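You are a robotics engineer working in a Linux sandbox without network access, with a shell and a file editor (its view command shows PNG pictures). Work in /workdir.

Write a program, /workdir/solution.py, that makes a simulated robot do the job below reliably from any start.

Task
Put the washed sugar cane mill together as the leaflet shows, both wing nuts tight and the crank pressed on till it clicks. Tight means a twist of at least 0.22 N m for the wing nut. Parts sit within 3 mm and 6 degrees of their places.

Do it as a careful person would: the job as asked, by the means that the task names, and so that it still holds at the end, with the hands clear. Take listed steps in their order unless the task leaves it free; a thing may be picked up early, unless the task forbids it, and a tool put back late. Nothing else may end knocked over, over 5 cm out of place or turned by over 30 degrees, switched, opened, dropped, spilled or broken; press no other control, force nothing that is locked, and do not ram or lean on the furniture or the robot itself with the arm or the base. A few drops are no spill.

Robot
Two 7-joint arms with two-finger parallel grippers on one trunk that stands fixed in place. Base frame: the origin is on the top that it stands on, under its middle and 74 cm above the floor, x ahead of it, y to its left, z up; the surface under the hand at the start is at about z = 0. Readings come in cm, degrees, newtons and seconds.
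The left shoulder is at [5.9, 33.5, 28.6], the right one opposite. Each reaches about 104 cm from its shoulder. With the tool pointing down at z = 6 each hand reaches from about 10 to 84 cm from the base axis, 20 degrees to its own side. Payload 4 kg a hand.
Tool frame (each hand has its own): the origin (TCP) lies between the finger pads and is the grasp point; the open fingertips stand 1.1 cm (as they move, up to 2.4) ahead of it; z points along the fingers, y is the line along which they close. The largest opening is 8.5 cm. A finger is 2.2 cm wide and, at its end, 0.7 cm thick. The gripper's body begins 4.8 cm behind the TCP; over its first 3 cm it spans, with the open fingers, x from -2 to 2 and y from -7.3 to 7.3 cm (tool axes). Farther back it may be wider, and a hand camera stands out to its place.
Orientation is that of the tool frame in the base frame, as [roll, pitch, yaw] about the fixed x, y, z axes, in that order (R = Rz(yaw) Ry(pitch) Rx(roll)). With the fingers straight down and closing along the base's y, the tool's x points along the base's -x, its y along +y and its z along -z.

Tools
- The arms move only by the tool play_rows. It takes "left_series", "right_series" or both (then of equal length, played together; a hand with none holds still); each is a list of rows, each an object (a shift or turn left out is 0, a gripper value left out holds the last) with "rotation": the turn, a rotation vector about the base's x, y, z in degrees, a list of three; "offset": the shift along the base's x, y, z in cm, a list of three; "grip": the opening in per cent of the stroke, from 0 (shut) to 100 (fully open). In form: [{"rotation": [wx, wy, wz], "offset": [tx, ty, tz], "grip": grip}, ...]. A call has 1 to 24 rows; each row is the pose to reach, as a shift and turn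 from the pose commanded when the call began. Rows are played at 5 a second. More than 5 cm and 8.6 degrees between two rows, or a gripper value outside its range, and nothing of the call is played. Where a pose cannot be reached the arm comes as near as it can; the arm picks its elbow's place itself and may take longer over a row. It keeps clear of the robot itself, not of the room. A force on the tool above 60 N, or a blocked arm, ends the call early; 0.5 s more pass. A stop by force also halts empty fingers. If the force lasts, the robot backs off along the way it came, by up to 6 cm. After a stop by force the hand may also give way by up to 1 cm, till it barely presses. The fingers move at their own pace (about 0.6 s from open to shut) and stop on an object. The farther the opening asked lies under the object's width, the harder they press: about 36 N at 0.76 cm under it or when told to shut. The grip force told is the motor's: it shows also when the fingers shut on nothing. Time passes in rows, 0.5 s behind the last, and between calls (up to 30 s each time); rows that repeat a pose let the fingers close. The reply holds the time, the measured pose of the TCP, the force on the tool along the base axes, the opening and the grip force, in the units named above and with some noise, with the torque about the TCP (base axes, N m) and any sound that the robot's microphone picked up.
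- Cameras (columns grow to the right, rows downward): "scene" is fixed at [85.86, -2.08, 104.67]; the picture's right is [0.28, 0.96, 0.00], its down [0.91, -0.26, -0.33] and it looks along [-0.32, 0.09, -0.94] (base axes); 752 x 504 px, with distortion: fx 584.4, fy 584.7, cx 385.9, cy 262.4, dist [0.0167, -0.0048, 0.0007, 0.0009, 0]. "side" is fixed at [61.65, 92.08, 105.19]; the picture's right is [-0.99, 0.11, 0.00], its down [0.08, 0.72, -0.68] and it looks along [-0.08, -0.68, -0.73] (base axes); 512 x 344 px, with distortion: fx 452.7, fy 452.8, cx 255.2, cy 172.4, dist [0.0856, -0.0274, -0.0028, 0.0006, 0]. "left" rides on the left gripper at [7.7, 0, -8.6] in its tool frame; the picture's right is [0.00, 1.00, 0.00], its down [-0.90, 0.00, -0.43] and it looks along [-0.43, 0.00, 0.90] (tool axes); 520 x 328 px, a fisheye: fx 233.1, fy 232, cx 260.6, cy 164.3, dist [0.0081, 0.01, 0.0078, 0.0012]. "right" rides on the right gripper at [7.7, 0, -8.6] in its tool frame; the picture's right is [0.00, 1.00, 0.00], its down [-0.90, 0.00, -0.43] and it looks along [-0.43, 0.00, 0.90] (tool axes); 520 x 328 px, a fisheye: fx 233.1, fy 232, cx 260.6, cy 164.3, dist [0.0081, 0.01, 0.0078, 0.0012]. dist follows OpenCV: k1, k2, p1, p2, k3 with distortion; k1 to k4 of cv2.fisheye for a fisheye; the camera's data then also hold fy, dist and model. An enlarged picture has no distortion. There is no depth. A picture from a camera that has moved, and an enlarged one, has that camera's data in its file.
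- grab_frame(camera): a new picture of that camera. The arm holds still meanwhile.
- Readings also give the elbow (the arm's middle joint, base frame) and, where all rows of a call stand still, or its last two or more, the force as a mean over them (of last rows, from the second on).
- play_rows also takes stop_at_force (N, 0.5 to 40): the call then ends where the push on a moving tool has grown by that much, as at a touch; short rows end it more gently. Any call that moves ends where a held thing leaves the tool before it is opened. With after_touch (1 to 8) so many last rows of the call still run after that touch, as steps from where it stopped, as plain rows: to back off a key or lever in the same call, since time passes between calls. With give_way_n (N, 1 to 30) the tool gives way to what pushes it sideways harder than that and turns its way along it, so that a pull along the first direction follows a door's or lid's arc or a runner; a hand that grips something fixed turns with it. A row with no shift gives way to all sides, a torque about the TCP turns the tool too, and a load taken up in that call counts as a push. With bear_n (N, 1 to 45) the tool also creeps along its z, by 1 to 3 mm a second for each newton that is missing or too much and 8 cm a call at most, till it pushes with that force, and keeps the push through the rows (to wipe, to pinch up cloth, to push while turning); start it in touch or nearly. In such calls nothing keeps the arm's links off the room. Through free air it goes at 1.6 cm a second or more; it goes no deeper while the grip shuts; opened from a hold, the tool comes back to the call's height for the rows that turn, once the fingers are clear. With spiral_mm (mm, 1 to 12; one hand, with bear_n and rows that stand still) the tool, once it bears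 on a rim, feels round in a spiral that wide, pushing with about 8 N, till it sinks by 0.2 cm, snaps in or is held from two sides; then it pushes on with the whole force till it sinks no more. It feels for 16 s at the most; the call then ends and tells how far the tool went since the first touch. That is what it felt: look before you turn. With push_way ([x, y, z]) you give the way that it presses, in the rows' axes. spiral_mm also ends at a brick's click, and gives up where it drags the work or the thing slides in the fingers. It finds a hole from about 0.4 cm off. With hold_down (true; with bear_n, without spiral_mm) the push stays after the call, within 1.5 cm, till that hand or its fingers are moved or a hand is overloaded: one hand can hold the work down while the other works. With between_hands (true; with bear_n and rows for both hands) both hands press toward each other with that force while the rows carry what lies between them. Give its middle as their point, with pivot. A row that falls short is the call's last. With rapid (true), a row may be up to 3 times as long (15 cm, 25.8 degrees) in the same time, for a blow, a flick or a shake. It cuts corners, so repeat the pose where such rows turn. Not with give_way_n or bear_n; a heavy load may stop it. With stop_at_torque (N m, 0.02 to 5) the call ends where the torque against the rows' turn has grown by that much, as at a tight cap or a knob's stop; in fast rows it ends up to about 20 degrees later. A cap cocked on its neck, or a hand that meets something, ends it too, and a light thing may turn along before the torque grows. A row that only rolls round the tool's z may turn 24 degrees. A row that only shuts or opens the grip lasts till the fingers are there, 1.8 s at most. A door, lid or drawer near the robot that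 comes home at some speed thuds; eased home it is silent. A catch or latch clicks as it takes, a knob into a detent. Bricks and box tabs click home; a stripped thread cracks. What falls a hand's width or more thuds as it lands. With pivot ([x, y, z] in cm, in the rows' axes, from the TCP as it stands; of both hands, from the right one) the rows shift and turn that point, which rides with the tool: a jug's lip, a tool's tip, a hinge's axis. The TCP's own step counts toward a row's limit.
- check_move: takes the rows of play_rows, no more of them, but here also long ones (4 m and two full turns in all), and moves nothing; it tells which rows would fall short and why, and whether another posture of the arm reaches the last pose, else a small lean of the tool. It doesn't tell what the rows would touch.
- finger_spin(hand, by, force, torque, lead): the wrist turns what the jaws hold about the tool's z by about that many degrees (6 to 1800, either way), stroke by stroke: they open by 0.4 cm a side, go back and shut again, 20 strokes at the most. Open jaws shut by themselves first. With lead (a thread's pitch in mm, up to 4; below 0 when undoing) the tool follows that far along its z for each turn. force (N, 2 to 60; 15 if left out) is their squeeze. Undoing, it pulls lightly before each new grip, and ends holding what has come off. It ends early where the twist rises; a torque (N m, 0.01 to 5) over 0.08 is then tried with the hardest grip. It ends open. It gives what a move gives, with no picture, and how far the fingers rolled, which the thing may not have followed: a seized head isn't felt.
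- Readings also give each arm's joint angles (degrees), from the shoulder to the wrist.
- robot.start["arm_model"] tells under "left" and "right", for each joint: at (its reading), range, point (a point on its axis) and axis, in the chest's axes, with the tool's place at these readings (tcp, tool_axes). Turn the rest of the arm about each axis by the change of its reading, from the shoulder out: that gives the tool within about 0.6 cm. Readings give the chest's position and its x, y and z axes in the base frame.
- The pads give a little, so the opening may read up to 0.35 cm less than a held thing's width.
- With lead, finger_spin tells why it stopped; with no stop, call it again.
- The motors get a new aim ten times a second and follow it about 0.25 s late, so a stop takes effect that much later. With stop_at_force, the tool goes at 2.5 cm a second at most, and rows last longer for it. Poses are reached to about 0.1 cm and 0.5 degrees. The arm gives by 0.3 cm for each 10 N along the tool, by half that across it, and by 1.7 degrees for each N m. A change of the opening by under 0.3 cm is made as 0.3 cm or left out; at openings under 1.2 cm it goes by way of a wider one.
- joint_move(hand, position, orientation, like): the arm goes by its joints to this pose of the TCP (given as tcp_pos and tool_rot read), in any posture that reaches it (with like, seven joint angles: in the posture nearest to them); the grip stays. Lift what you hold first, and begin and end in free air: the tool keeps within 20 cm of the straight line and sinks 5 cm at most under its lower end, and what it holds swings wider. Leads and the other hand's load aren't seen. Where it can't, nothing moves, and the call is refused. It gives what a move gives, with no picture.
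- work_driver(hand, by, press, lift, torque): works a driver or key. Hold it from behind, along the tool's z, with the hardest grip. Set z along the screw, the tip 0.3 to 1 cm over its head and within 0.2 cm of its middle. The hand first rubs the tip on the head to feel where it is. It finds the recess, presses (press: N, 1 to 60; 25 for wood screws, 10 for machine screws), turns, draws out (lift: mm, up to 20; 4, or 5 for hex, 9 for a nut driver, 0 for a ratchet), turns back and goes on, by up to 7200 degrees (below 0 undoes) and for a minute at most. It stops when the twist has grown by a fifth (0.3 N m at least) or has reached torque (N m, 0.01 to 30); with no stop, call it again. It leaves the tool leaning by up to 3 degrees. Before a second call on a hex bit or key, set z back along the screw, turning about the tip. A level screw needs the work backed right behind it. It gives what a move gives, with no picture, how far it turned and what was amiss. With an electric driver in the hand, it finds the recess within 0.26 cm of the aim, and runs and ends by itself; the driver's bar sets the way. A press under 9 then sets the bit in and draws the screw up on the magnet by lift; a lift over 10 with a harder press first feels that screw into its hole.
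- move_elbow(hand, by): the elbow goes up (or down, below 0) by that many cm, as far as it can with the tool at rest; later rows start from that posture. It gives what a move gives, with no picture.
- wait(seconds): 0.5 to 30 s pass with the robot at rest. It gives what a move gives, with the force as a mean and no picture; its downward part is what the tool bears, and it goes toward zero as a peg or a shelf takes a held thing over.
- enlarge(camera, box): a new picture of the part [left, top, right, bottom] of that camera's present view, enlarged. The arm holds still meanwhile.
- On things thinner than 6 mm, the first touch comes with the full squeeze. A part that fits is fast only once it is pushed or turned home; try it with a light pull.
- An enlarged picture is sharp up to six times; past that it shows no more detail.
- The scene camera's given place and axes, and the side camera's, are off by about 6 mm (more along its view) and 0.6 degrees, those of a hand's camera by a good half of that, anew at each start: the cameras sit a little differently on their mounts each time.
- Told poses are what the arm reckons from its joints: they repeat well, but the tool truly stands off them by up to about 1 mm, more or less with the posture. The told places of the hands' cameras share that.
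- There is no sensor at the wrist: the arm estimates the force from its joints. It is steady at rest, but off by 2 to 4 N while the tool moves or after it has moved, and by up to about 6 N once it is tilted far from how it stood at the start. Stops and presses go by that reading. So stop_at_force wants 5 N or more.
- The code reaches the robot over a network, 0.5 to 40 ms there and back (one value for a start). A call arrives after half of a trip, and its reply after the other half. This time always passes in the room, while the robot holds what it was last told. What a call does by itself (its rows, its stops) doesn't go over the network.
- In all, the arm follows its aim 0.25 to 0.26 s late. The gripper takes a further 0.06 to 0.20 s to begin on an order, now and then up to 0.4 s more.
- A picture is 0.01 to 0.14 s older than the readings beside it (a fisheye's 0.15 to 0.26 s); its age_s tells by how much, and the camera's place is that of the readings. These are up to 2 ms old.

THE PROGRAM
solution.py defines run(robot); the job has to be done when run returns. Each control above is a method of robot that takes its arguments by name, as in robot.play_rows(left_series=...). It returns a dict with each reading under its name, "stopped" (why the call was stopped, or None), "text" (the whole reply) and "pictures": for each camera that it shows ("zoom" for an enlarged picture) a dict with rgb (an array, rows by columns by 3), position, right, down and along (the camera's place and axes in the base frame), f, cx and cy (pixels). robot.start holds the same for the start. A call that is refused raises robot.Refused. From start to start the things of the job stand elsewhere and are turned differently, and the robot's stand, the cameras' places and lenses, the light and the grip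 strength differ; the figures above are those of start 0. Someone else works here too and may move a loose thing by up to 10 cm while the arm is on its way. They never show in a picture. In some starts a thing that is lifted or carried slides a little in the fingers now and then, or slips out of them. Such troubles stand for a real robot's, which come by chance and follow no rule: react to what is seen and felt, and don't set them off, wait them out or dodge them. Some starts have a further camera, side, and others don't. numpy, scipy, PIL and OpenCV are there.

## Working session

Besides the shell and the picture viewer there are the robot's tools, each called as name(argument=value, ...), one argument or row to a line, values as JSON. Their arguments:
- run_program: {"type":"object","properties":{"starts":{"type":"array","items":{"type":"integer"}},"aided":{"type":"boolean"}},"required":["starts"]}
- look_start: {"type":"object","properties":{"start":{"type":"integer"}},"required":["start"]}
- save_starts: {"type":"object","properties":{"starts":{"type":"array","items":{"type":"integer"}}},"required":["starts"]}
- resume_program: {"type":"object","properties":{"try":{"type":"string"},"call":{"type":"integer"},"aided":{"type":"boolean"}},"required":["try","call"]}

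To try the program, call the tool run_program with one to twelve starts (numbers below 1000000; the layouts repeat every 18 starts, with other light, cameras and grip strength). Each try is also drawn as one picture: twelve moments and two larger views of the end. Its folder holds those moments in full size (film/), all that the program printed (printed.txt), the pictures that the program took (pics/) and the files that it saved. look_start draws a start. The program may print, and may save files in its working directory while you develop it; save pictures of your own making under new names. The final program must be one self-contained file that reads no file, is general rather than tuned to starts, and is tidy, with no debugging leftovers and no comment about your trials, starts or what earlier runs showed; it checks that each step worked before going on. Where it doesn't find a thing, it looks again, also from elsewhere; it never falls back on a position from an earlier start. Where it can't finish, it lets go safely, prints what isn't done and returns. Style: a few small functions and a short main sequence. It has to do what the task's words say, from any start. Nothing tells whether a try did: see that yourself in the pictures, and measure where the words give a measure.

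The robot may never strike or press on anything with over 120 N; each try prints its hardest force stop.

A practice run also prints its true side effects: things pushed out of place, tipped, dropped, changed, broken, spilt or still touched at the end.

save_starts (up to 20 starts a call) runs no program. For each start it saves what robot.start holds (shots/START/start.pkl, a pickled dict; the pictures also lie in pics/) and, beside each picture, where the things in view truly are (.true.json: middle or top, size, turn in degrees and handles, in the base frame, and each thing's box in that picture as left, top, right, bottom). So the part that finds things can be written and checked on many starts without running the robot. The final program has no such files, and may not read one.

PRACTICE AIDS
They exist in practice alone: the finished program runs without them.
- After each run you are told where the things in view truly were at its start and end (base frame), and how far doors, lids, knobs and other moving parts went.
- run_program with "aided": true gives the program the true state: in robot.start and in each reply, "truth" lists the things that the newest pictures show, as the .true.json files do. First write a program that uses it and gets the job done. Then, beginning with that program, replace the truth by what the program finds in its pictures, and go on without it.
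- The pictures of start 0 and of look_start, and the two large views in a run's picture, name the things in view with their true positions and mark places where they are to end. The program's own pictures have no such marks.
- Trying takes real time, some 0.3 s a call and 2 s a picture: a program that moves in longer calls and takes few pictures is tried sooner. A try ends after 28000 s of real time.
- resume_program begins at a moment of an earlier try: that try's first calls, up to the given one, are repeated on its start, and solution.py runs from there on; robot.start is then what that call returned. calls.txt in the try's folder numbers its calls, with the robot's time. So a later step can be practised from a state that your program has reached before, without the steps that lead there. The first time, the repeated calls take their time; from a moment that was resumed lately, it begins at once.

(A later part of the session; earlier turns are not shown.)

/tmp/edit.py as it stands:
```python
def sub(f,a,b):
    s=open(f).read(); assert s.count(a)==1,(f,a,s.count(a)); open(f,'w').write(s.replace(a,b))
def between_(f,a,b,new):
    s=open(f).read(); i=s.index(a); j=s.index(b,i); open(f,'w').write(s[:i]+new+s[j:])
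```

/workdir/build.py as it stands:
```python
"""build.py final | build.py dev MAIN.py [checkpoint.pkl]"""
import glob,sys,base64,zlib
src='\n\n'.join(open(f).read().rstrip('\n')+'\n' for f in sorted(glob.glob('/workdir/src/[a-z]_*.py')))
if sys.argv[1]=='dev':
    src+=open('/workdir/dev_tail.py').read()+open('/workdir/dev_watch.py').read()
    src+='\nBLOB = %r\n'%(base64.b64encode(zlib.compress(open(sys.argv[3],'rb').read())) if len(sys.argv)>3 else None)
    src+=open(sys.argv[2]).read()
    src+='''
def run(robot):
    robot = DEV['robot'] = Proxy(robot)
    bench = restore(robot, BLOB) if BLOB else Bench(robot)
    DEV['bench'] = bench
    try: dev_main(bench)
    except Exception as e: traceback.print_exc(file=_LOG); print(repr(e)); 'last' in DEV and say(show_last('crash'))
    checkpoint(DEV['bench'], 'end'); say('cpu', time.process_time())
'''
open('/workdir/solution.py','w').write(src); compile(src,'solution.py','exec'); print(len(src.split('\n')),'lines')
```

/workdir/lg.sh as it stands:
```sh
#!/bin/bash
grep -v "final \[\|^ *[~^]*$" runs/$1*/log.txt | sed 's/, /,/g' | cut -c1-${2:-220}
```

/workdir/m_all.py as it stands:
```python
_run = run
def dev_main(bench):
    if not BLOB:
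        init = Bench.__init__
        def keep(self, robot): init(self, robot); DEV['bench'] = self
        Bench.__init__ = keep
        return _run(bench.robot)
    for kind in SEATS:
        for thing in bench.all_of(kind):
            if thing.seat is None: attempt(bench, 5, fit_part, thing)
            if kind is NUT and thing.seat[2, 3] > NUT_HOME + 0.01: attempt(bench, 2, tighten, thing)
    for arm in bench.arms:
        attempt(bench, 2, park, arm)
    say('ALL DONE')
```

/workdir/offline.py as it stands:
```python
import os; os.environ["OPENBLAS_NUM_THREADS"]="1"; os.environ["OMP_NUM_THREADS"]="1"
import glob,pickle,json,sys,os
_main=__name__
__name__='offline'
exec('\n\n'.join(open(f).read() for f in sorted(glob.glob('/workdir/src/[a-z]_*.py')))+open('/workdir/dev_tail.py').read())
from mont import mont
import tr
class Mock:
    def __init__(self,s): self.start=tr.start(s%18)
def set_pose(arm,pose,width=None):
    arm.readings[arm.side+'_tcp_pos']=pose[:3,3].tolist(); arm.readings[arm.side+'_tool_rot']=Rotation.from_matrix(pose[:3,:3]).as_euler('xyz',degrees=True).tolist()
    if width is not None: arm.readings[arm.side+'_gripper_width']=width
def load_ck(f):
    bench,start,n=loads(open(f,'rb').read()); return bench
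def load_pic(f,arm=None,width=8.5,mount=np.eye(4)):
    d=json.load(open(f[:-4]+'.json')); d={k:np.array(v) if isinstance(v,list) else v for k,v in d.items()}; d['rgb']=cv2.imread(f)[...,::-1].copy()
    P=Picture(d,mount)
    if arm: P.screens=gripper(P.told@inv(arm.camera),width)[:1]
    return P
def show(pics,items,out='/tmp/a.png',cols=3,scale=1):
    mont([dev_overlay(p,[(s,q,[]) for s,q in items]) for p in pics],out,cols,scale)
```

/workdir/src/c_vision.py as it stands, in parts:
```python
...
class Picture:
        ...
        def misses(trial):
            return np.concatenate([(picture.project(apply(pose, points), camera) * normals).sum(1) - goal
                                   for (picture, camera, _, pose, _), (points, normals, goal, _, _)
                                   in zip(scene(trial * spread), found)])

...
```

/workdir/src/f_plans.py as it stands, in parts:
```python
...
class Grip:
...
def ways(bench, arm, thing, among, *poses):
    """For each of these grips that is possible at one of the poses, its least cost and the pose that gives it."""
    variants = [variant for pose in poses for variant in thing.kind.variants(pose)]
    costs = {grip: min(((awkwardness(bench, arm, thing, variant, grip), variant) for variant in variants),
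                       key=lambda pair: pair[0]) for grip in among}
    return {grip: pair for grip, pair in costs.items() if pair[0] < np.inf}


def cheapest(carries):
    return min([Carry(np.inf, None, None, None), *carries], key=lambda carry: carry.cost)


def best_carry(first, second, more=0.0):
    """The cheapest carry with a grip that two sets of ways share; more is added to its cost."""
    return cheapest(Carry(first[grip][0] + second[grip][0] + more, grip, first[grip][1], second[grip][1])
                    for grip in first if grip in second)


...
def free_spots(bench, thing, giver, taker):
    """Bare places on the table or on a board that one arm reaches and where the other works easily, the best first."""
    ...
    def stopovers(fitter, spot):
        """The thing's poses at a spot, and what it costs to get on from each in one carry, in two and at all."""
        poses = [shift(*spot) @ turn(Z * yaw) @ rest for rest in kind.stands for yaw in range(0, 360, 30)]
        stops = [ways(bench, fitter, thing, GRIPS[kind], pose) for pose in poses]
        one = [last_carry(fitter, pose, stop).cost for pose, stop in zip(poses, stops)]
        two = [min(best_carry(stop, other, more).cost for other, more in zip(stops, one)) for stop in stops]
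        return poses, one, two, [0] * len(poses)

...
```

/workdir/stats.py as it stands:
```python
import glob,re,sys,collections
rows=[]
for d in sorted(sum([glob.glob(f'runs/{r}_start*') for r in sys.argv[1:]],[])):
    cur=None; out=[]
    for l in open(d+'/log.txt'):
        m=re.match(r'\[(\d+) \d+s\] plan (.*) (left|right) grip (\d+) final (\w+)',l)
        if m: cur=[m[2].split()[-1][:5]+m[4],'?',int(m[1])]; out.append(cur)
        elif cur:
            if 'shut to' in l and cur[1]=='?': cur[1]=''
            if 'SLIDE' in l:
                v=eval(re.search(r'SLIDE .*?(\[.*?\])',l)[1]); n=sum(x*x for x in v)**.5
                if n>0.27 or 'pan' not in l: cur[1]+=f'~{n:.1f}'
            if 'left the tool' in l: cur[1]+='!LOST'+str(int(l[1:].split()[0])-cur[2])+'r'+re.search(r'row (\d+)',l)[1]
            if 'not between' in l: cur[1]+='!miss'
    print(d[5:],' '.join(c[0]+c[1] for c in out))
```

View /tmp/a.png

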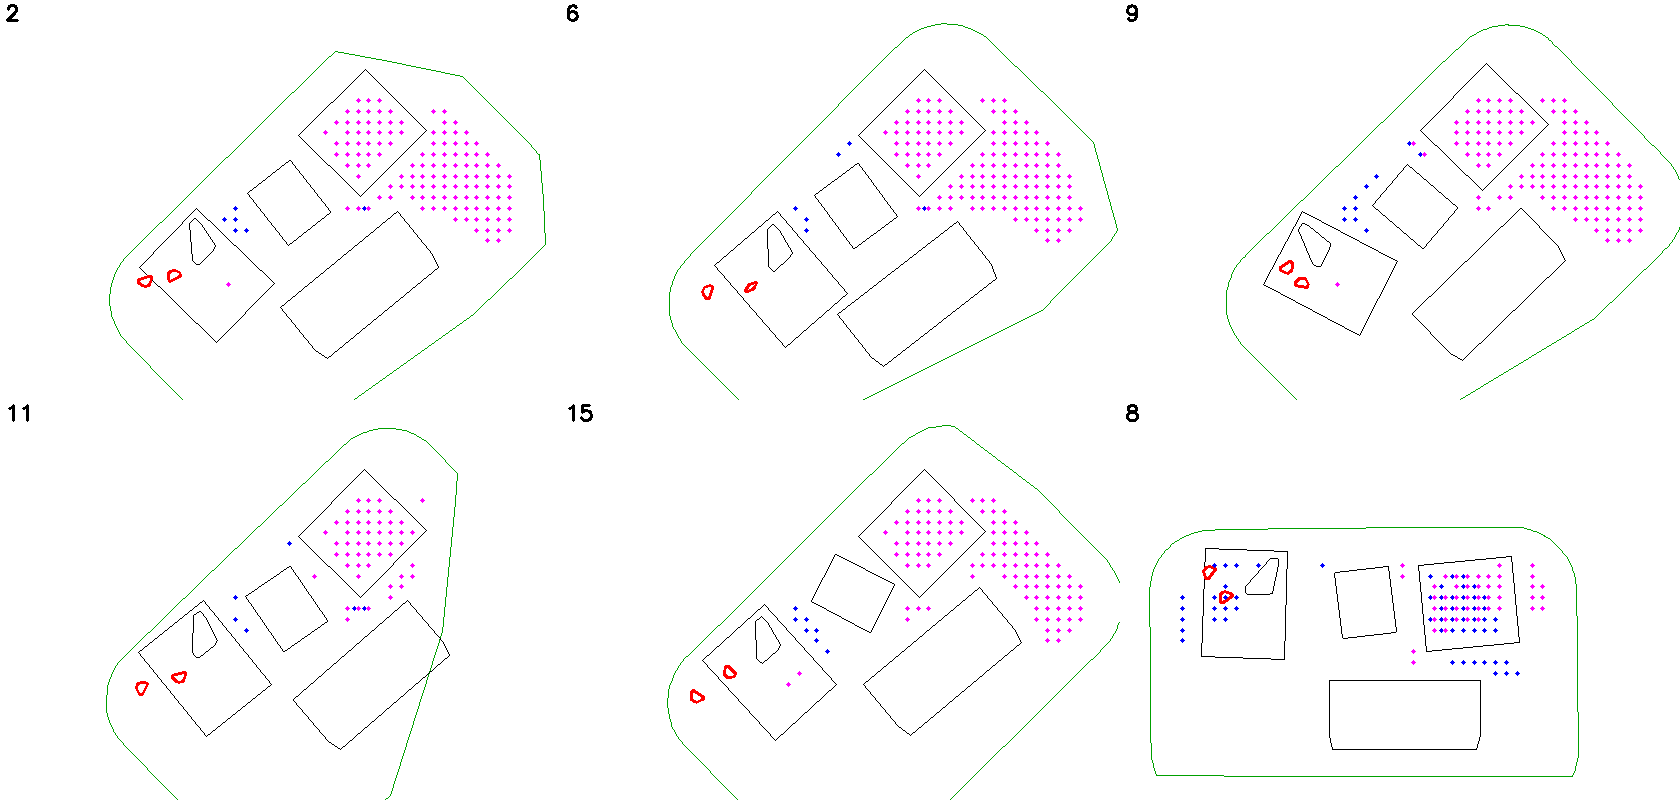

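```bash
cd /workdir && (timeout 570 python3 t_plan.py NUT 0 2 3 4 5 6 7 8 > /tmp/p1.txt 2>&1 &  timeout 570 python3 t_plan.py NUT 9 10 11 12 13 14 15 16 17 > /tmp/p2.txt 2>&1; wait); cat /tmp/p1.txt /tmp/p2.txt | sed 's/ slack (\([0-9-]*\),.*/ s\1/' | cut -c1-260
```

```text
0 yaw 117 | nut r2@59,-23d62(100 18s) rT0/20(60) r1(38) | nut r2@59,-23d63(119 13s) rT0/20(60) r0(38) rows 566 s8
2 yaw 128 | nut r2@46,15d24(101 4s) lT0/-20(70) l0(43) | nut lP2.0@44,13d31(504 4s) lT0/-160(86) l0(43) rows 516 s5
3 yaw 165 | nut r4@45,15d24(140) lT0/0(68) l0(44) | nut lP1.5@16,-4d37(333) r0(60) rows 507 s4
4 yaw 102 | nut lT0/40(72) l0(38) | nut l3@51,34d6(98) lT0/0(66) l1(42) rows 388 s4
5 yaw 99 | nut l3@52,43d9(92) lT0/0(65) l0(38) | nut lT0/-60(63) l1(38) rows 409 s6
6 yaw 127 | nut lP1.5@28,-5d30(296 4s) r0(55) | nut r6@59,-23d71(172 12s) rT0/-0(63) r0(36) rows 525 s6
7 yaw 73 | nut l3@51,33d10(100) lT0/20(69) l0(39) | nut lT0/60(61) l0(36) rows 407 s10
8 yaw 97 | nut l3@46,52d4(105) lT0/-0(67) l0(42) | nut l3@46,52d11(99) lT0/-0(67) l0(42) rows 429 s9
9 yaw 140 | nut r2@61,-24d62(110 14s) rT0/-0(59) r0(38) | nut r2@61,-24d64(90 13s) rT0/-0(59) r0(38) rows 543 s15
10 yaw 126 | nut r2@60,-23d55(121 17s) rT0/20(60) r0(36) | nut r6@60,-23d69(141 14s) rT0/20(60) r0(37) rows 545 s8
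11 yaw 125 | nut lP2.2@59,-23d72(373 17s) rT0/20(60) r0(36) | nut lP3.6@44,13d25(472 5s) l0(44) rows 493 s4
12 yaw 154 | nut r3@43,13d21(104 5s) lT0/-20(72) l0(46) | nut r6@43,13d26(147 4s) lT0/-20(72) l0(45) rows 581 s6
13 yaw 110 | nut r4@44,10d26(140 4s) lT0/-0(67) l0(42) | nut lP3.4@43,9d35(466 5s) l2@45,11d2(123) lT0/0(66) l0(42) rows 574 s5
14 yaw 112 | nut lP2.2@46,40d9(486) lT0/-0(73) l0(46) | nut l0(42) rows 593 s4
15 yaw 152 | nut r3@43,11d26(109 4s) lT0/-20(72) l0(44) | nut lP2.2@43,11d38(402 5s) lT0/-20(72) l0(44) rows 516 s7
16 yaw 109 | nut l3@48,47d6(100) lT0/0(67) l0(42) | nut l7@53,43d2(150) lT0/-0(63) l1(38) rows 467 s6
17 yaw 126 | nut l7@45,-18d53(156 14s) rT0/20(72) r0(47) | nut lP3.6@42,10d24(505 6s) l0(62) rows 523 s6
```

```bash
cd /workdir && python3 - <<'E'
exec(open('/tmp/edit.py').read())
f='src/f_plans.py'
between_(f,"        for spot in free_spots(bench, thing, arm, fitter) if takes","    bench.misses.clear()",'''        spots = [stopovers(fitter, tuple(spot)) for spot in free_spots(bench, thing, arm, fitter) if takes[arm]]
        carry = cheapest(best_carry(takes[arm], ways(bench, arm, thing, takes[arm], pose), more + 8 * rank)
                         for rank, stops in enumerate(spots) for pose, more in zip(stops[0], stops[further]) if more < np.inf)
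        if carry.grip:
            return arm, carry, False
''')
E
(timeout 1500 python3 t_plan.py all 0 2 3 4 5 6 7 8 10 > /tmp/p1.txt 2>&1 &  timeout 1500 python3 t_plan.py all 9 11 12 13 14 15 16 17 > /tmp/p2.txt 2>&1; wait); cat /tmp/p1.txt /tmp/p2.txt | sed 's/ slack (\([0-9-]*\),.*/ s\1/; s/ H[-0-9.]* lean.*rows/ rows/; s/| pan.*| block \(.*\)| block/| block \1| block/; s/| roller[^|]*| plate[^|]*//' | cut -c1-330
```

```text
0 yaw 117 | block r0(75) | block r4@54,-40d31(141 9s) r0(71) | nut r2@59,-23d62(140 18s) rT0/20(60) r1(38) | nut r2@59,-23d63(167 15s) rT0/20(60) r0(38) | crank l0(118) rows 1256 s8
2 yaw 128 | block r0(75) | block r0(75) | nut r2@46,15d24(125 8s) lT0/-20(70) l0(43) | nut lP2.0@44,13d31(528 9s) lT0/-160(86) l0(43) | crank l0(121) rows 1167 s5
3 yaw 165 | block r1(74) | block r0(74) | nut r4@45,15d24(156 7s) lT0/0(68) l0(44) | nut lP1.5@44,14d27(319 23s) l0(43) | crank l3(160) rows 1075 s4
4 yaw 102 | block r0(71) | block r0(72) | nut lT0/40(72) l0(38) | nut l3@51,34d6(98 6s) lT0/0(66) l1(42) | crank l0(97) rows 1016 s3
5 yaw 99 | block r0(75) | block r0(74) | nut l3@52,43d9(92 6s) lT0/0(65) l0(38) | nut lT0/-60(63) l1(38) | crank l0(96) rows 1034 s6
6 yaw 127 | block r0(88) | block r0(75) | nut lP1.5@28,-5d30(296 26s) r0(55) | nut r6@59,-23d71(220 15s) rT0/-0(63) r0(36) | crank l0(119) rows 1156 s5
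7 yaw 73 | block r0(74) | block r0(77) | nut l3@51,33d10(100 7s) lT0/20(69) l0(39) | nut lT0/60(61) l0(36) | crank l0(95) rows 1009 s8
8 yaw 97 | block r0(92) | block r0(81) | nut l3@46,52d4(105 6s) lT0/-0(67) l0(42) | nut l3@54,48d7(93 5s) lT0/-0(60) l0(37) | crank l0(98) rows 1047 s6
10 yaw 126 | block r0(71) | block r14@67,-29d25(238 6s) r0(71) | nut r2@60,-23d55(185 18s) rT0/20(60) r0(36) | nut r6@60,-23d69(205 15s) rT0/20(60) r0(37) | crank l0(117) rows 1242 s7
9 yaw 140 | block r0(72) | block r4@54,-40d28(141 8s) r0(71) | nut r2@61,-24d62(174 15s) rT0/-0(59) r0(38) | nut r2@61,-24d64(138 15s) rT0/-0(59) r0(38) | crank l0(122) rows 1212 s4
11 yaw 125 | block r0(73) | block r0(72) | nut lP2.2@59,-23d72(445 19s) rT0/20(60) r0(36) | nut lP3.6@52,14d31(504 10s) l0(36) | crank l0(116) rows 1129 s8
12 yaw 154 | block r0(83) | block r0(73) | nut r3@43,13d21(144 8s) lT0/-20(72) l0(46) | nut r6@43,13d26(187 7s) lT0/-20(72) l0(45) | crank l0(123) rows 1197 s4
13 yaw 110 | block r0(74) | block r0(75) | nut r4@44,10d26(164 8s) lT0/-0(67) l0(42) | nut lP3.4@43,9d35(490 10s) l2@45,11d2(131 8s) lT0/0(66) l0(42) | crank l0(115) rows 1208 s3
14 yaw 112 | block r0(75) | block r0(76) | nut lP2.2@46,40d9(494 9s) lT0/-0(73) l0(46) | nut l0(42) | crank l0(97) rows 1264 s4
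15 yaw 152 | block r0(75) | block r0(76) | nut r3@43,11d26(141 7s) lT0/-20(72) l0(44) | nut lP2.2@43,11d38(434 8s) lT0/-20(72) l0(44) | crank l0(119) rows 1160 s7
16 yaw 109 | block r0(78) | block r0(75) | nut l3@48,47d6(108 6s) lT0/0(67) l0(42) | nut l7@53,43d2(158 6s) lT0/-0(63) l1(38) | crank l0(96) rows 1132 s6
17 yaw 126 | block r15@53,-42d29(200 7s) r0(71) | block r0(74) | nut l7@45,-18d53(228 15s) rT0/20(72) r1(47) | nut lP3.6@48,16d27(519 9s) l0(39) | crank l0(119) rows 1196 s6
```

```bash
cd /workdir && python3 build.py dev m_all.py && cp -r src old/src_040 && cat > sum.sh <<'E'
#!/bin/bash
for d in runs/$1_start*; do echo "== ${d#runs/} $(tail -1 $d/calls.txt | cut -d' ' -f1-3) elbow>15: $(grep -c ELBOW $d/log.txt) max $(grep ELBOW $d/log.txt | awk '{print $5}' | sort -n | tail -1)"; grep "PRINT\|Traceback\|Error\|REFUSED\|leant" $d/log.txt | sed 's/, /,/g; s/PRINT //; s/ [0-9]*s\]/]/' | cut -c1-${2:-110} | head -${3:-14}; done
E
```

```text
2010 lines
```

run_program(
  starts=[75,76,77,78,81,83,89,85],
  aided=true,
)

```text
start 75: the program ran to its end; ended at 679 s after 476 calls; force stops 0; side effects: none; picture: runs/040_start75/film.png
truly, at the start (base frame, cm): blue mill frame middle [46.4, -4.6, 7.6], turned 164.0 degrees; juice pan middle [78.6, -33.8, 1.6], turned -177.0 degrees; sieve plate middle [67.8, -12.4, 2.9], turned 135.0 degrees; grooved lower roller middle [23.2, 15.4, 2.8], turned -124.0 degrees; fluted drive roller middle [18.2, 9.6, 2.8], turned -122.0 degrees; brass bearing block middle [71.7, -17.7, 2.4], turned 87.0 degrees; brass bearing block middle [64.4, -14.1, 2.4], turned 83.0 degrees; blue top plate middle [54.7, -26.0, 1.6], turned -148.0 degrees; wing nut middle [23.4, 27.1, 1.6], turned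 -125.0 degrees; wing nut middle [23.3, 32.2, 1.9], turned 149.0 degrees; mill crank middle [31.9, 23.7, 2.1], turned -121.0 degrees; cane mill leaflet middle [29.9, -30.0, 13.3], turned 131.0 degrees; long dark parts board middle [24.2, 18.9, 0.8], turned 149.0 degrees
truly, at the end (base frame, cm): blue mill frame middle [46.4, -4.6, 7.6], turned 164.0 degrees; juice pan middle [46.5, -4.3, 2.5], turned 165.0 degrees; sieve plate middle [47.4, -0.9, 3.9], turned 164.0 degrees; grooved lower roller middle [45.4, -8.2, 6.4], turned -106.0 degrees; fluted drive roller middle [44.1, -7.9, 10.6], turned -106.0 degrees; brass bearing block middle [40.3, -6.8, 8.5], turned 164.0 degrees; brass bearing block middle [50.4, -9.6, 8.5], turned 164.0 degrees; blue top plate middle [45.5, -9.0, 14.7], turned 163.0 degrees; wing nut middle [23.2, 26.9, 1.5], turned -125.0 degrees; wing nut middle [23.3, 32.2, 1.9], turned 149.0 degrees; mill crank middle [31.9, 23.7, 2.1], turned -121.0 degrees

start 76: the program ran to its end; ended at 1146 s after 737 calls; force stops 0; side effects: none; picture: runs/040_start76/film.png
truly, at the start (base frame, cm): blue mill frame middle [52.2, -6.7, 7.6], turned 102.0 degrees; juice pan middle [50.5, -40.3, 1.9], turned 90.0 degrees; sieve plate middle [58.0, -27.0, 2.9], turned 90.0 degrees; grooved lower roller middle [47.5, 25.5, 2.8], turned 179.0 degrees; fluted drive roller middle [40.0, 26.9, 2.8], turned -180.0 degrees; brass bearing block middle [54.3, -46.8, 1.6], turned 79.0 degrees; brass bearing block middle [52.3, -24.7, 2.4], turned 112.0 degrees; blue top plate middle [38.8, -28.2, 1.6], turned 137.0 degrees; wing nut middle [55.3, 31.5, 1.6], turned -87.0 degrees; wing nut middle [56.9, 41.3, 0.8], turned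 154.0 degrees; mill crank middle [59.1, 22.3, 2.1], turned 180.0 degrees; long dark parts board middle [51.0, 26.5, 0.8], turned 90.0 degrees; cane mill leaflet middle [19.2, -6.0, 13.3], turned 91.0 degrees; wide dark parts board middle [50.5, -32.5, 0.9], turned 90.0 degrees
truly, at the end (base frame, cm): blue mill frame middle [52.2, -6.7, 7.6], turned 103.0 degrees; juice pan middle [52.5, -6.8, 2.5], turned 103.0 degrees; sieve plate middle [55.9, -5.9, 3.9], turned 103.0 degrees; grooved lower roller middle [48.6, -7.7, 6.4], turned 8.0 degrees; fluted drive roller middle [48.3, -6.3, 10.6], turned 13.0 degrees; brass bearing block middle [47.4, -2.5, 8.5], turned 103.0 degrees; brass bearing block middle [49.7, -12.6, 8.5], turned 103.0 degrees; blue top plate middle [48.6, -7.5, 12.6], turned -77.0 degrees; wing nut middle [49.3, -2.1, 14.9], turned -68.0 degrees; wing nut middle [47.9, -13.1, 14.9], turned 106.0 degrees; mill crank middle [46.3, 3.9, 6.8], turned 12.0 degrees

start 77: the program ran to its end; ended at 1319 s after 827 calls; force stops 0; side effects: none; picture: runs/040_start77/film.png
truly, at the start (base frame, cm): blue mill frame middle [49.2, 6.8, 7.6], turned 99.0 degrees; juice pan middle [50.5, -30.3, 1.9], turned 90.0 degrees; sieve plate middle [58.0, -17.0, 2.9], turned 90.0 degrees; grooved lower roller middle [50.3, 33.4, 2.8], turned -178.0 degrees; fluted drive roller middle [42.7, 34.4, 2.8], turned -177.0 degrees; brass bearing block middle [51.3, -39.9, 1.6], turned 97.0 degrees; brass bearing block middle [53.8, -7.3, 1.6], turned -30.0 degrees; blue top plate middle [46.5, -16.3, 2.0], turned 179.0 degrees; wing nut middle [58.5, 38.0, 1.6], turned -99.0 degrees; wing nut middle [55.2, 50.2, 0.8], turned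 -94.0 degrees; mill crank middle [62.0, 30.7, 2.1], turned -177.0 degrees; long dark parts board middle [53.7, 34.5, 0.8], turned 93.0 degrees; wide dark parts board middle [50.5, -22.5, 0.9], turned 90.0 degrees; cane mill leaflet middle [19.5, -1.0, 13.3], turned 79.0 degrees
truly, at the end (base frame, cm): blue mill frame middle [49.2, 6.7, 7.6], turned 100.0 degrees; juice pan middle [49.3, 6.8, 2.5], turned 100.0 degrees; sieve plate middle [52.7, 7.4, 3.9], turned 100.0 degrees; grooved lower roller middle [45.5, 6.1, 6.4], turned -170.0 degrees; fluted drive roller middle [45.3, 7.3, 10.6], turned 10.0 degrees; brass bearing block middle [46.4, 0.9, 8.5], turned 100.0 degrees; brass bearing block middle [44.6, 11.2, 8.5], turned -80.0 degrees; blue top plate middle [45.4, 6.0, 12.6], turned -80.0 degrees; wing nut middle [46.5, 11.5, 14.9], turned -67.0 degrees; wing nut middle [44.5, 0.6, 14.9], turned 102.0 degrees; mill crank middle [43.8, 17.6, 6.8], turned 9.0 degrees

start 78: the program ran to its end; ended at 1259 s after 752 calls; force stops 0; side effects: none; picture: runs/040_start78/film.png
truly, at the start (base frame, cm): blue mill frame middle [45.8, -4.3, 7.6], turned 127.0 degrees; juice pan middle [74.7, -26.6, 1.9], turned -41.0 degrees; sieve plate middle [67.2, -13.4, 2.9], turned 135.0 degrees; grooved lower roller middle [23.2, 13.5, 2.8], turned -140.0 degrees; fluted drive roller middle [16.6, 9.7, 2.8], turned -139.0 degrees; brass bearing block middle [73.5, -15.8, 2.4], turned -170.0 degrees; brass bearing block middle [62.6, -17.2, 2.4], turned 19.0 degrees; blue top plate middle [56.8, -27.5, 1.6], turned 49.0 degrees; wing nut middle [23.3, 24.8, 1.9], turned 131.0 degrees; wing nut middle [22.1, 37.0, 0.8], turned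 -22.0 degrees; mill crank middle [34.1, 18.6, 2.1], turned -139.0 degrees; long dark parts board middle [25.2, 16.5, 0.8], turned 131.0 degrees
truly, at the end (base frame, cm): blue mill frame middle [45.8, -4.3, 7.6], turned 127.0 degrees; juice pan middle [46.0, -4.1, 2.5], turned 127.0 degrees; sieve plate middle [48.8, -2.1, 3.9], turned 126.0 degrees; grooved lower roller middle [42.7, -6.5, 6.4], turned -143.0 degrees; fluted drive roller middle [42.0, -5.4, 10.6], turned 37.0 degrees; brass bearing block middle [39.6, -2.3, 8.5], turned 127.0 degrees; brass bearing block middle [45.9, -10.7, 8.5], turned 127.0 degrees; blue top plate middle [42.8, -6.5, 12.6], turned -53.0 degrees; wing nut middle [41.2, -1.2, 14.9], turned 17.0 degrees; wing nut middle [44.3, -11.8, 14.9], turned 176.0 degrees; mill crank middle [36.1, 3.1, 6.8], turned 36.0 degrees

start 81: the program ran to its end; ended at 1324 s after 827 calls; force stops 0; side effects: none; picture: runs/040_start81/film.png
truly, at the start (base frame, cm): blue mill frame middle [45.4, -4.1, 7.6], turned 140.0 degrees; juice pan middle [73.1, -33.7, 1.9], turned 169.0 degrees; sieve plate middle [69.0, -14.1, 2.9], turned 135.0 degrees; grooved lower roller middle [26.2, 15.8, 2.8], turned -121.0 degrees; fluted drive roller middle [21.4, 9.8, 2.8], turned -120.0 degrees; brass bearing block middle [66.6, -21.5, 2.4], turned 135.0 degrees; brass bearing block middle [53.9, -12.3, 1.6], turned -48.0 degrees; blue top plate middle [54.7, -26.1, 2.0], turned -41.0 degrees; wing nut middle [24.2, 26.9, 1.6], turned -99.0 degrees; wing nut middle [28.1, 30.9, 1.6], turned 122.0 degrees; mill crank middle [34.4, 24.5, 2.1], turned -118.0 degrees; cane mill leaflet middle [23.6, -24.8, 13.3], turned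 134.0 degrees; long dark parts board middle [26.9, 19.4, 0.8], turned 152.0 degrees; wide dark parts board middle [67.7, -23.3, 0.9], turned 135.0 degrees
truly, at the end (base frame, cm): blue mill frame middle [45.4, -4.2, 7.6], turned 140.0 degrees; juice pan middle [45.6, -4.0, 2.5], turned 140.0 degrees; sieve plate middle [47.9, -1.3, 3.9], turned 140.0 degrees; grooved lower roller middle [43.1, -7.1, 6.4], turned -130.0 degrees; fluted drive roller middle [42.0, -6.1, 10.6], turned 50.0 degrees; brass bearing block middle [39.0, -3.6, 8.5], turned 140.0 degrees; brass bearing block middle [47.0, -10.4, 8.5], turned -40.0 degrees; blue top plate middle [43.0, -7.0, 12.6], turned -40.0 degrees; wing nut middle [40.2, -2.2, 14.9], turned -165.0 degrees; wing nut middle [45.7, -11.8, 14.9], turned -175.0 degrees; mill crank middle [34.4, 0.9, 6.8], turned 49.0 degrees

start 83: the program ran to its end; ended at 888 s after 633 calls; force stops 0; side effects: none; picture: runs/040_start83/film.png
truly, at the start (base frame, cm): blue mill frame middle [44.8, -1.9, 7.6], turned 125.0 degrees; juice pan middle [74.5, -29.3, 1.9], turned -115.0 degrees; sieve plate middle [67.2, -13.4, 2.9], turned 135.0 degrees; grooved lower roller middle [26.2, 17.8, 2.8], turned -142.0 degrees; fluted drive roller middle [19.5, 14.1, 2.8], turned -141.0 degrees; brass bearing block middle [64.7, -20.9, 2.4], turned 135.0 degrees; brass bearing block middle [56.7, -9.6, 1.6], turned 169.0 degrees; blue top plate middle [56.6, -24.0, 2.0], turned 135.0 degrees; wing nut middle [25.2, 27.6, 1.6], turned 106.0 degrees; wing nut middle [22.3, 38.2, 0.8], turned -24.0 degrees; mill crank middle [37.2, 22.6, 2.1], turned -141.0 degrees; cane mill leaflet middle [26.5, -25.7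, 13.3], turned 131.0 degrees; long dark parts board middle [28.3, 20.8, 0.8], turned 129.0 degrees; wide dark parts board middle [65.8, -22.6, 0.9], turned 135.0 degrees
truly, at the end (base frame, cm): blue mill frame middle [44.8, -1.9, 7.6], turned 125.0 degrees; juice pan middle [45.0, -1.8, 2.5], turned 125.0 degrees; sieve plate middle [51.9, -46.4, 0.2], turned 60.0 degrees; grooved lower roller middle [26.2, 17.8, 2.8], turned -142.0 degrees; fluted drive roller middle [19.5, 14.1, 2.8], turned -141.0 degrees; brass bearing block middle [64.7, -20.9, 2.4], turned 135.0 degrees; brass bearing block middle [56.7, -9.6, 1.6], turned 169.0 degrees; blue top plate middle [56.6, -24.0, 2.0], turned 135.0 degrees; wing nut middle [25.2, 27.6, 1.6], turned 106.0 degrees; wing nut middle [22.3, 38.2, 0.8], turned -24.0 degrees; mill crank middle [37.2, 22.6, 2.1], turned -141.0 degrees

start 89: the simulator could not run this start; take another

start 85: the program ran to its end; ended at 1419 s after 873 calls; force stops 0; side effects: none; picture: runs/040_start85/film.png
truly, at the start (base frame, cm): blue mill frame middle [46.5, -3.4, 7.6], turned 110.0 degrees; juice pan middle [79.0, -22.4, 1.9], turned -22.0 degrees; sieve plate middle [66.6, -11.4, 2.9], turned 136.0 degrees; grooved lower roller middle [26.0, 17.1, 2.8], turned -144.0 degrees; fluted drive roller middle [19.2, 13.7, 2.8], turned -143.0 degrees; brass bearing block middle [69.2, -17.8, 2.4], turned 162.0 degrees; brass bearing block middle [63.0, -15.4, 2.4], turned 42.0 degrees; blue top plate middle [54.3, -23.4, 1.6], turned 72.0 degrees; wing nut middle [23.9, 27.4, 1.6], turned -138.0 degrees; wing nut middle [21.3, 36.2, 0.8], turned 116.0 degrees; mill crank middle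 [37.2, 21.5, 2.1], turned -143.0 degrees; long dark parts board middle [28.2, 20.0, 0.8], turned 127.0 degrees
truly, at the end (base frame, cm): blue mill frame middle [46.5, -3.4, 7.6], turned 110.0 degrees; juice pan middle [46.7, -3.3, 2.5], turned 110.0 degrees; sieve plate middle [50.1, -2.1, 3.9], turned -70.0 degrees; grooved lower roller middle [43.0, -4.7, 6.4], turned 20.0 degrees; fluted drive roller middle [42.5, -3.4, 10.6], turned 20.0 degrees; brass bearing block middle [44.7, -9.6, 8.5], turned 110.0 degrees; brass bearing block middle [41.2, 0.3, 8.5], turned 110.0 degrees; blue top plate middle [43.0, -4.6, 12.6], turned 110.0 degrees; wing nut middle [43.0, 0.9, 14.9], turned -70.0 degrees; wing nut middle [42.9, -10.2, 14.9], turned 176.0 degrees; mill crank middle [39.4, 6.4, 6.8], turned 19.0 degrees
```

```bash
cd /workdir && ./sum.sh 040 110 16; python3 stats.py 040
```

```text
== 040_start75 476 679.4 s elbow>15: 1 max 15.1
[298] fit_part: the right arm was stopped on its way
[299] fit_part: the top plate has left the fingers
[304] NOT SITTING top plate
[326] fit_part: the top plate does not go in
[339] NOT SITTING top plate
[361] fit_part: the top plate does not go in
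[374] NOT SITTING top plate
[396] fit_part: the top plate does not go in
[409] NOT SITTING top plate
[431] fit_part: the top plate does not go in
[444] NOT SITTING top plate
[466] fit_part: the top plate does not go in
[466] Stopped,as fit_part has failed 7 times. Not done: fit_part (top plate),fit_part (wing nut),tighten (wing
== 040_start76 737 1146.3 s elbow>15: 40 max 25.1
[732] The mill is put together: both wing nuts are tight and the crank has clicked on.
== 040_start77 827 1319.3 s elbow>15: 58 max 32.7
[159] NOT SITTING sieve
[166] NOT SITTING sieve
[764] fit_part: the crank has moved
[822] The mill is put together: both wing nuts are tight and the crank has clicked on.
== 040_start78 752 1259.3 s elbow>15: 53 max 36.1
[305] NOT SITTING drive roller
[747] The mill is put together: both wing nuts are tight and the crank has clicked on.
== 040_start81 827 1323.9 s elbow>15: 53 max 34.7
[201] fit_part: the bearing block has left the fingers
[321] NOT SITTING drive roller
[446] fit_part: the wing nut has left the fingers
[822] The mill is put together: both wing nuts are tight and the crank has clicked on.
== 040_start83 633 888.3 s elbow>15: 4 max 20.6
[95] fit_part: the juice pan has left the fingers
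[178] fit_part: the sieve has left the fingers
[220] fit_part: the right arm was stopped on its way
[221] fit_part: the sieve has left the fingers
[348] fit_part: the right arm was stopped on its way
[349] fit_part: the sieve has left the fingers
[525] fit_part: the sieve does not come to sit in its place
[630] fit_part: the right arm was stopped on its way
[630] Stopped,as fit_part has failed 7 times. Not done: fit_part (sieve),fit_part (lower roller),fit_part (bea
[631] park: the sieve has left the fingers
== 040_start85 873 1419.0 s elbow>15: 54 max 36.2
[259] fit_part: the bearing block is not between the fingers
[630] fit_part: the wing nut has left the fingers
[867] The mill is put together: both wing nuts are tight and the crank has clicked on.
040_start75 pan5 sieve0~0.3 rolle2 block0 block0 rolle1 plate0~0.6!LOST13r6~2.6 plate0 plate0 plate0 plate1~0.2 plate0
040_start76 pan0 sieve0 rolle1 block0 block0 rolle1 plate2 nut99 nut0 nut3 nut99 nut0 crank0
040_start77 pan0 sieve0 sieve0 rolle0 block0 block0 rolle1 plate0 nut2 nut99 nut1 nut3 nut99 nut1 crank0? crank0
040_start78 pan0~0.3 sieve0 rolle0 block0 block0 rolle1 plate0 nut6 nut99 nut0 nut12 nut0 crank0
040_start81 pan1 sieve0 rolle1 block0!LOST12r4 block0~0.3 block4 block0 rolle1 plate1 nut12~1.0 nut2 nut99 nut0 nut0 nut2 nut99 nut1~0.2 crank0
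040_start83 pan1!LOST12r4 pan33 pan0 sieve0!LOST15r7 sieve10 sieve10~2.3!LOST12r1~1.0 sieve10 sieve10 sieve10 sieve10 sieve10 sieve10~2.9!LOST12r1 sieve10 sieve10 sieve10 sieve10 sieve10 sieve10 sieve10 sieve10 sieve10 sieve10 sieve10 sieve10 sieve10!LOST12r2~2.0
040_start85 pan0~0.6 sieve0 rolle1 block0 block0!miss block0 rolle5 plate0 nut4 nut99 nut1 nut4 nut99 nut0!LOST12r3 nut7 nut99 nut0 crank0
```

```bash
cd /workdir && ./lg.sh 040_start75 210 | awk -F'[][ ]' '$2>=280 && $2<=362' | grep -v sightings; grep -h ELBOW runs/040_start{76,77,78,81,85}/log.txt | awk '{print $6}' | sort | uniq -c
```

```text
[285 447s] plan top plate right grip 0 final True pick [7.0,42.0,102.0,5.0,32.0,-30.0] put [32.0,31.0,97.0,-0.0,53.0,48.0] [45.38,-8.22,13.03]
[290 449s]    <genexpr> ['top plate'] moved [-0.02,0.01,-0.14,-0.3,-0.1,-0.1] share 0.88 fig 71 err [0.02,0.05,0.03] yaw 32.1/-148.0 tilt 4.9/4 (call 290)
[290 449s]    <genexpr> ['top plate'] moved [-0.02,0.01,-0.14,-0.3,-0.1,-0.1] share 0.88 fig 72 err [0.02,0.05,0.03] yaw 32.1/-148.0 tilt 4.9/4 (call 290)
[290 449s]    grasp ['top plate'] moved [-0.01,-0.0,-0.02,-0.1,0.0,-0.0] share 0.92 fig 73 err [0.01,0.05,0.01] yaw 32.1/-148.0 tilt 4.8/4 (call 290)
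[293 451s]    shut to 5.6 [-0.9,-1.1,1.7]
[295 452s]    held top plate moved [-0.1,-0.1,-0.3] [-0.0,0.02,-0.0] fig 74 toolerr [-0.03,-0.0,0.08] bias -0.05 err [-0.03,0.01,-0.08] yaw 31.9/-148.0 tilt 4.8/4 (call 295)
[296 453s] taken top plate width 5.6 force 36.4 [-1.0,-1.0,-4.5] in hand [-0.0,0.02,-0.0,-0.1,-0.1,-0.3]
[297 455s] SLIDE top plate [-0.08,0.03,0.64] down in tool [-0.0,0.0,1.0] at [49.0,-13.0,21.0] 178.0 2 travel
[298 456s]     play_rows stopped in row 6 (right hand): the held thing left the tool; the commanded pose is now the measured one
[298 456s] SLIDE top plate [-0.11,0.79,2.49] down in tool [-0.0,-0.0,1.0] at [45.0,-8.0,20.0] 163.0 13 travel
[298 456s] PRINT fit_part: the right arm was stopped on its way
[299 456s] PRINT fit_part: the top plate has left the fingers
[304 459s]    seen_in ['top plate'] moved [-0.28,-0.81,1.7,0.3,-3.7,-0.9] share 0.68 fig 75 err [0.0,-0.13,-0.32] yaw 163.3/163.0 tilt 3.7/13 (call 304)
[304 459s] PRINT NOT SITTING top plate
[304 460s] plan top plate right grip 0 final True pick [33.0,27.0,100.0,-2.0,50.0,51.0] put [32.0,31.0,97.0,-0.0,53.0,48.0] [45.38,-8.22,13.03]
[309 463s]    <genexpr> ['top plate'] moved [0.01,0.05,0.07,2.4,-1.6,0.2] share 0.71 fig 76 err [0.01,-0.08,-0.25] yaw 163.3/163.0 tilt 6.0/13 (call 309)
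[309 464s]    <genexpr> ['top plate'] moved [0.01,0.05,0.07,2.4,-1.6,0.2] share 0.71 fig 77 err [0.01,-0.08,-0.25] yaw 163.3/163.0 tilt 6.0/13 (call 309)
[309 464s]    grasp ['top plate'] moved [-0.0,0.01,0.02,0.7,-0.1,-0.0] share 0.74 fig 78 err [0.01,-0.07,-0.23] yaw 163.3/163.0 tilt 6.3/13 (call 309)
[312 466s]    shut to 5.65 [-1.4,-2.5,3.2]
[314 467s]    held top plate moved [0.0,-0.0,-0.1] [-0.06,-0.04,-0.0] fig 79 toolerr [-0.04,-0.0,0.09] bias -0.02 err [0.02,-0.03,-0.1] yaw -16.6/164.0 tilt 6.9/13 (call 314)
[315 468s] taken top plate width 5.65 force 36.7 [-0.9,-0.7,-3.8] in hand [-0.06,-0.04,-0.0,0.0,-0.0,-0.1]
[319 470s]    see_frame ['frame'] moved [0.02,-0.03,0.02,0.0,0.0,-0.0] share 0.91 fig 80 
[319 471s]    held top plate moved [0.0,-0.1,-0.0] [-0.01,-0.0,0.0] fig 81 toolerr [-0.01,-0.0,0.15] bias -0.02 err [-0.0,0.01,-0.05] yaw -15.5/165.0 tilt 0.1/7 (call 317)
[322 473s]    see_frame ['frame'] moved [-0.01,0.0,0.02,0.0,0.0,0.0] share 0.89 fig 82 
[322 473s]    held top plate moved [0.0,-0.0,-0.0] [-0.01,-0.0,-0.0] fig 83 toolerr [-0.02,0.0,0.13] bias -0.02 err [-0.02,0.01,-0.03] yaw -15.9/164.0 tilt 0.4/7 (call 320)
[324 475s]     play_rows stopped in row 6 (right hand): FORCE
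[326 479s]     play_rows the right tool went since the first touch: [-0.01,-0.02,-0.03] stopped in row 3 (right hand): it sank and bears again,or is held from two sides; the commanded pose is now the measured o
[326 479s] PRINT fit_part: the top plate does not go in
[332 484s] let go at [0.03,4.58,14.98,7.1,8.9,179.3] z 15.0 force [0.8,1.5,0.0]
[339 487s]    seen_in ['top plate'] moved [-0.21,-0.81,1.72,0.2,-4.2,-0.9] share 0.68 fig 84 err [-0.0,-0.06,-0.31] yaw 163.3/163.0 tilt 4.2/14 (call 339)
[339 487s] PRINT NOT SITTING top plate
[339 488s] plan top plate right grip 0 final True pick [33.0,27.0,101.0,-3.0,49.0,51.0] put [32.0,31.0,97.0,0.0,53.0,48.0] [45.41,-8.25,13.02]
[344 490s]    <genexpr> ['top plate'] moved [0.01,0.02,0.04,1.2,-0.9,0.1] share 0.7 fig 85 err [0.01,-0.04,-0.27] yaw 163.3/163.0 tilt 5.3/14 (call 344)
[344 490s]    <genexpr> ['top plate'] moved [0.01,0.02,0.04,1.2,-0.9,0.1] share 0.7 fig 86 err [0.01,-0.04,-0.27] yaw 163.3/163.0 tilt 5.3/14 (call 344)
[344 490s]    grasp ['top plate'] moved [0.01,0.01,0.0,0.7,-0.3,0.0] share 0.73 fig 87 err [0.01,-0.03,-0.26] yaw 163.3/163.0 tilt 5.7/14 (call 344)
[347 492s]    shut to 5.65 [-0.8,-1.1,2.6]
[349 494s]    held top plate moved [0.0,-0.0,0.1] [-0.04,-0.07,0.0] fig 88 toolerr [-0.15,0.02,0.16] bias -0.07 err [-0.02,-0.05,-0.17] yaw -16.8/163.0 tilt 6.0/14 (call 346)
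[350 494s] taken top plate width 5.65 force 36.4 [-1.8,-0.6,-4.1] in hand [-0.04,-0.07,0.0,0.0,-0.0,0.1]
[354 497s]    see_frame ['frame'] moved [0.03,0.02,0.02,0.0,0.0,-0.0] share 0.82 fig 89 
[354 498s]    held top plate moved [-0.0,-0.1,0.0] [0.01,-0.01,0.01] fig 90 toolerr [-0.14,-0.02,0.22] bias -0.07 err [0.07,-0.04,-0.12] yaw -15.8/165.0 tilt 0.2/7 (call 317)
[357 501s]    see_frame ['frame'] moved [-0.02,-0.02,0.03,0.0,0.0,-0.0] share 0.9 fig 91 
[357 502s]    held top plate moved [0.0,-0.0,-0.0] [0.0,-0.0,0.0] fig 92 toolerr [-0.09,0.06,0.19] bias -0.07 err [-0.0,0.07,0.01] yaw -15.8/164.0 tilt 0.0/7 (call 320)
[359 503s]     play_rows stopped in row 3 (right hand): FORCE
[361 516s]     play_rows the right tool went since the first touch: [0.0,0.02,-0.12]
[361 516s] PRINT fit_part: the top plate does not go in
    229 attempt
      6 g
     18 go
      3 let_go
      2 view
```

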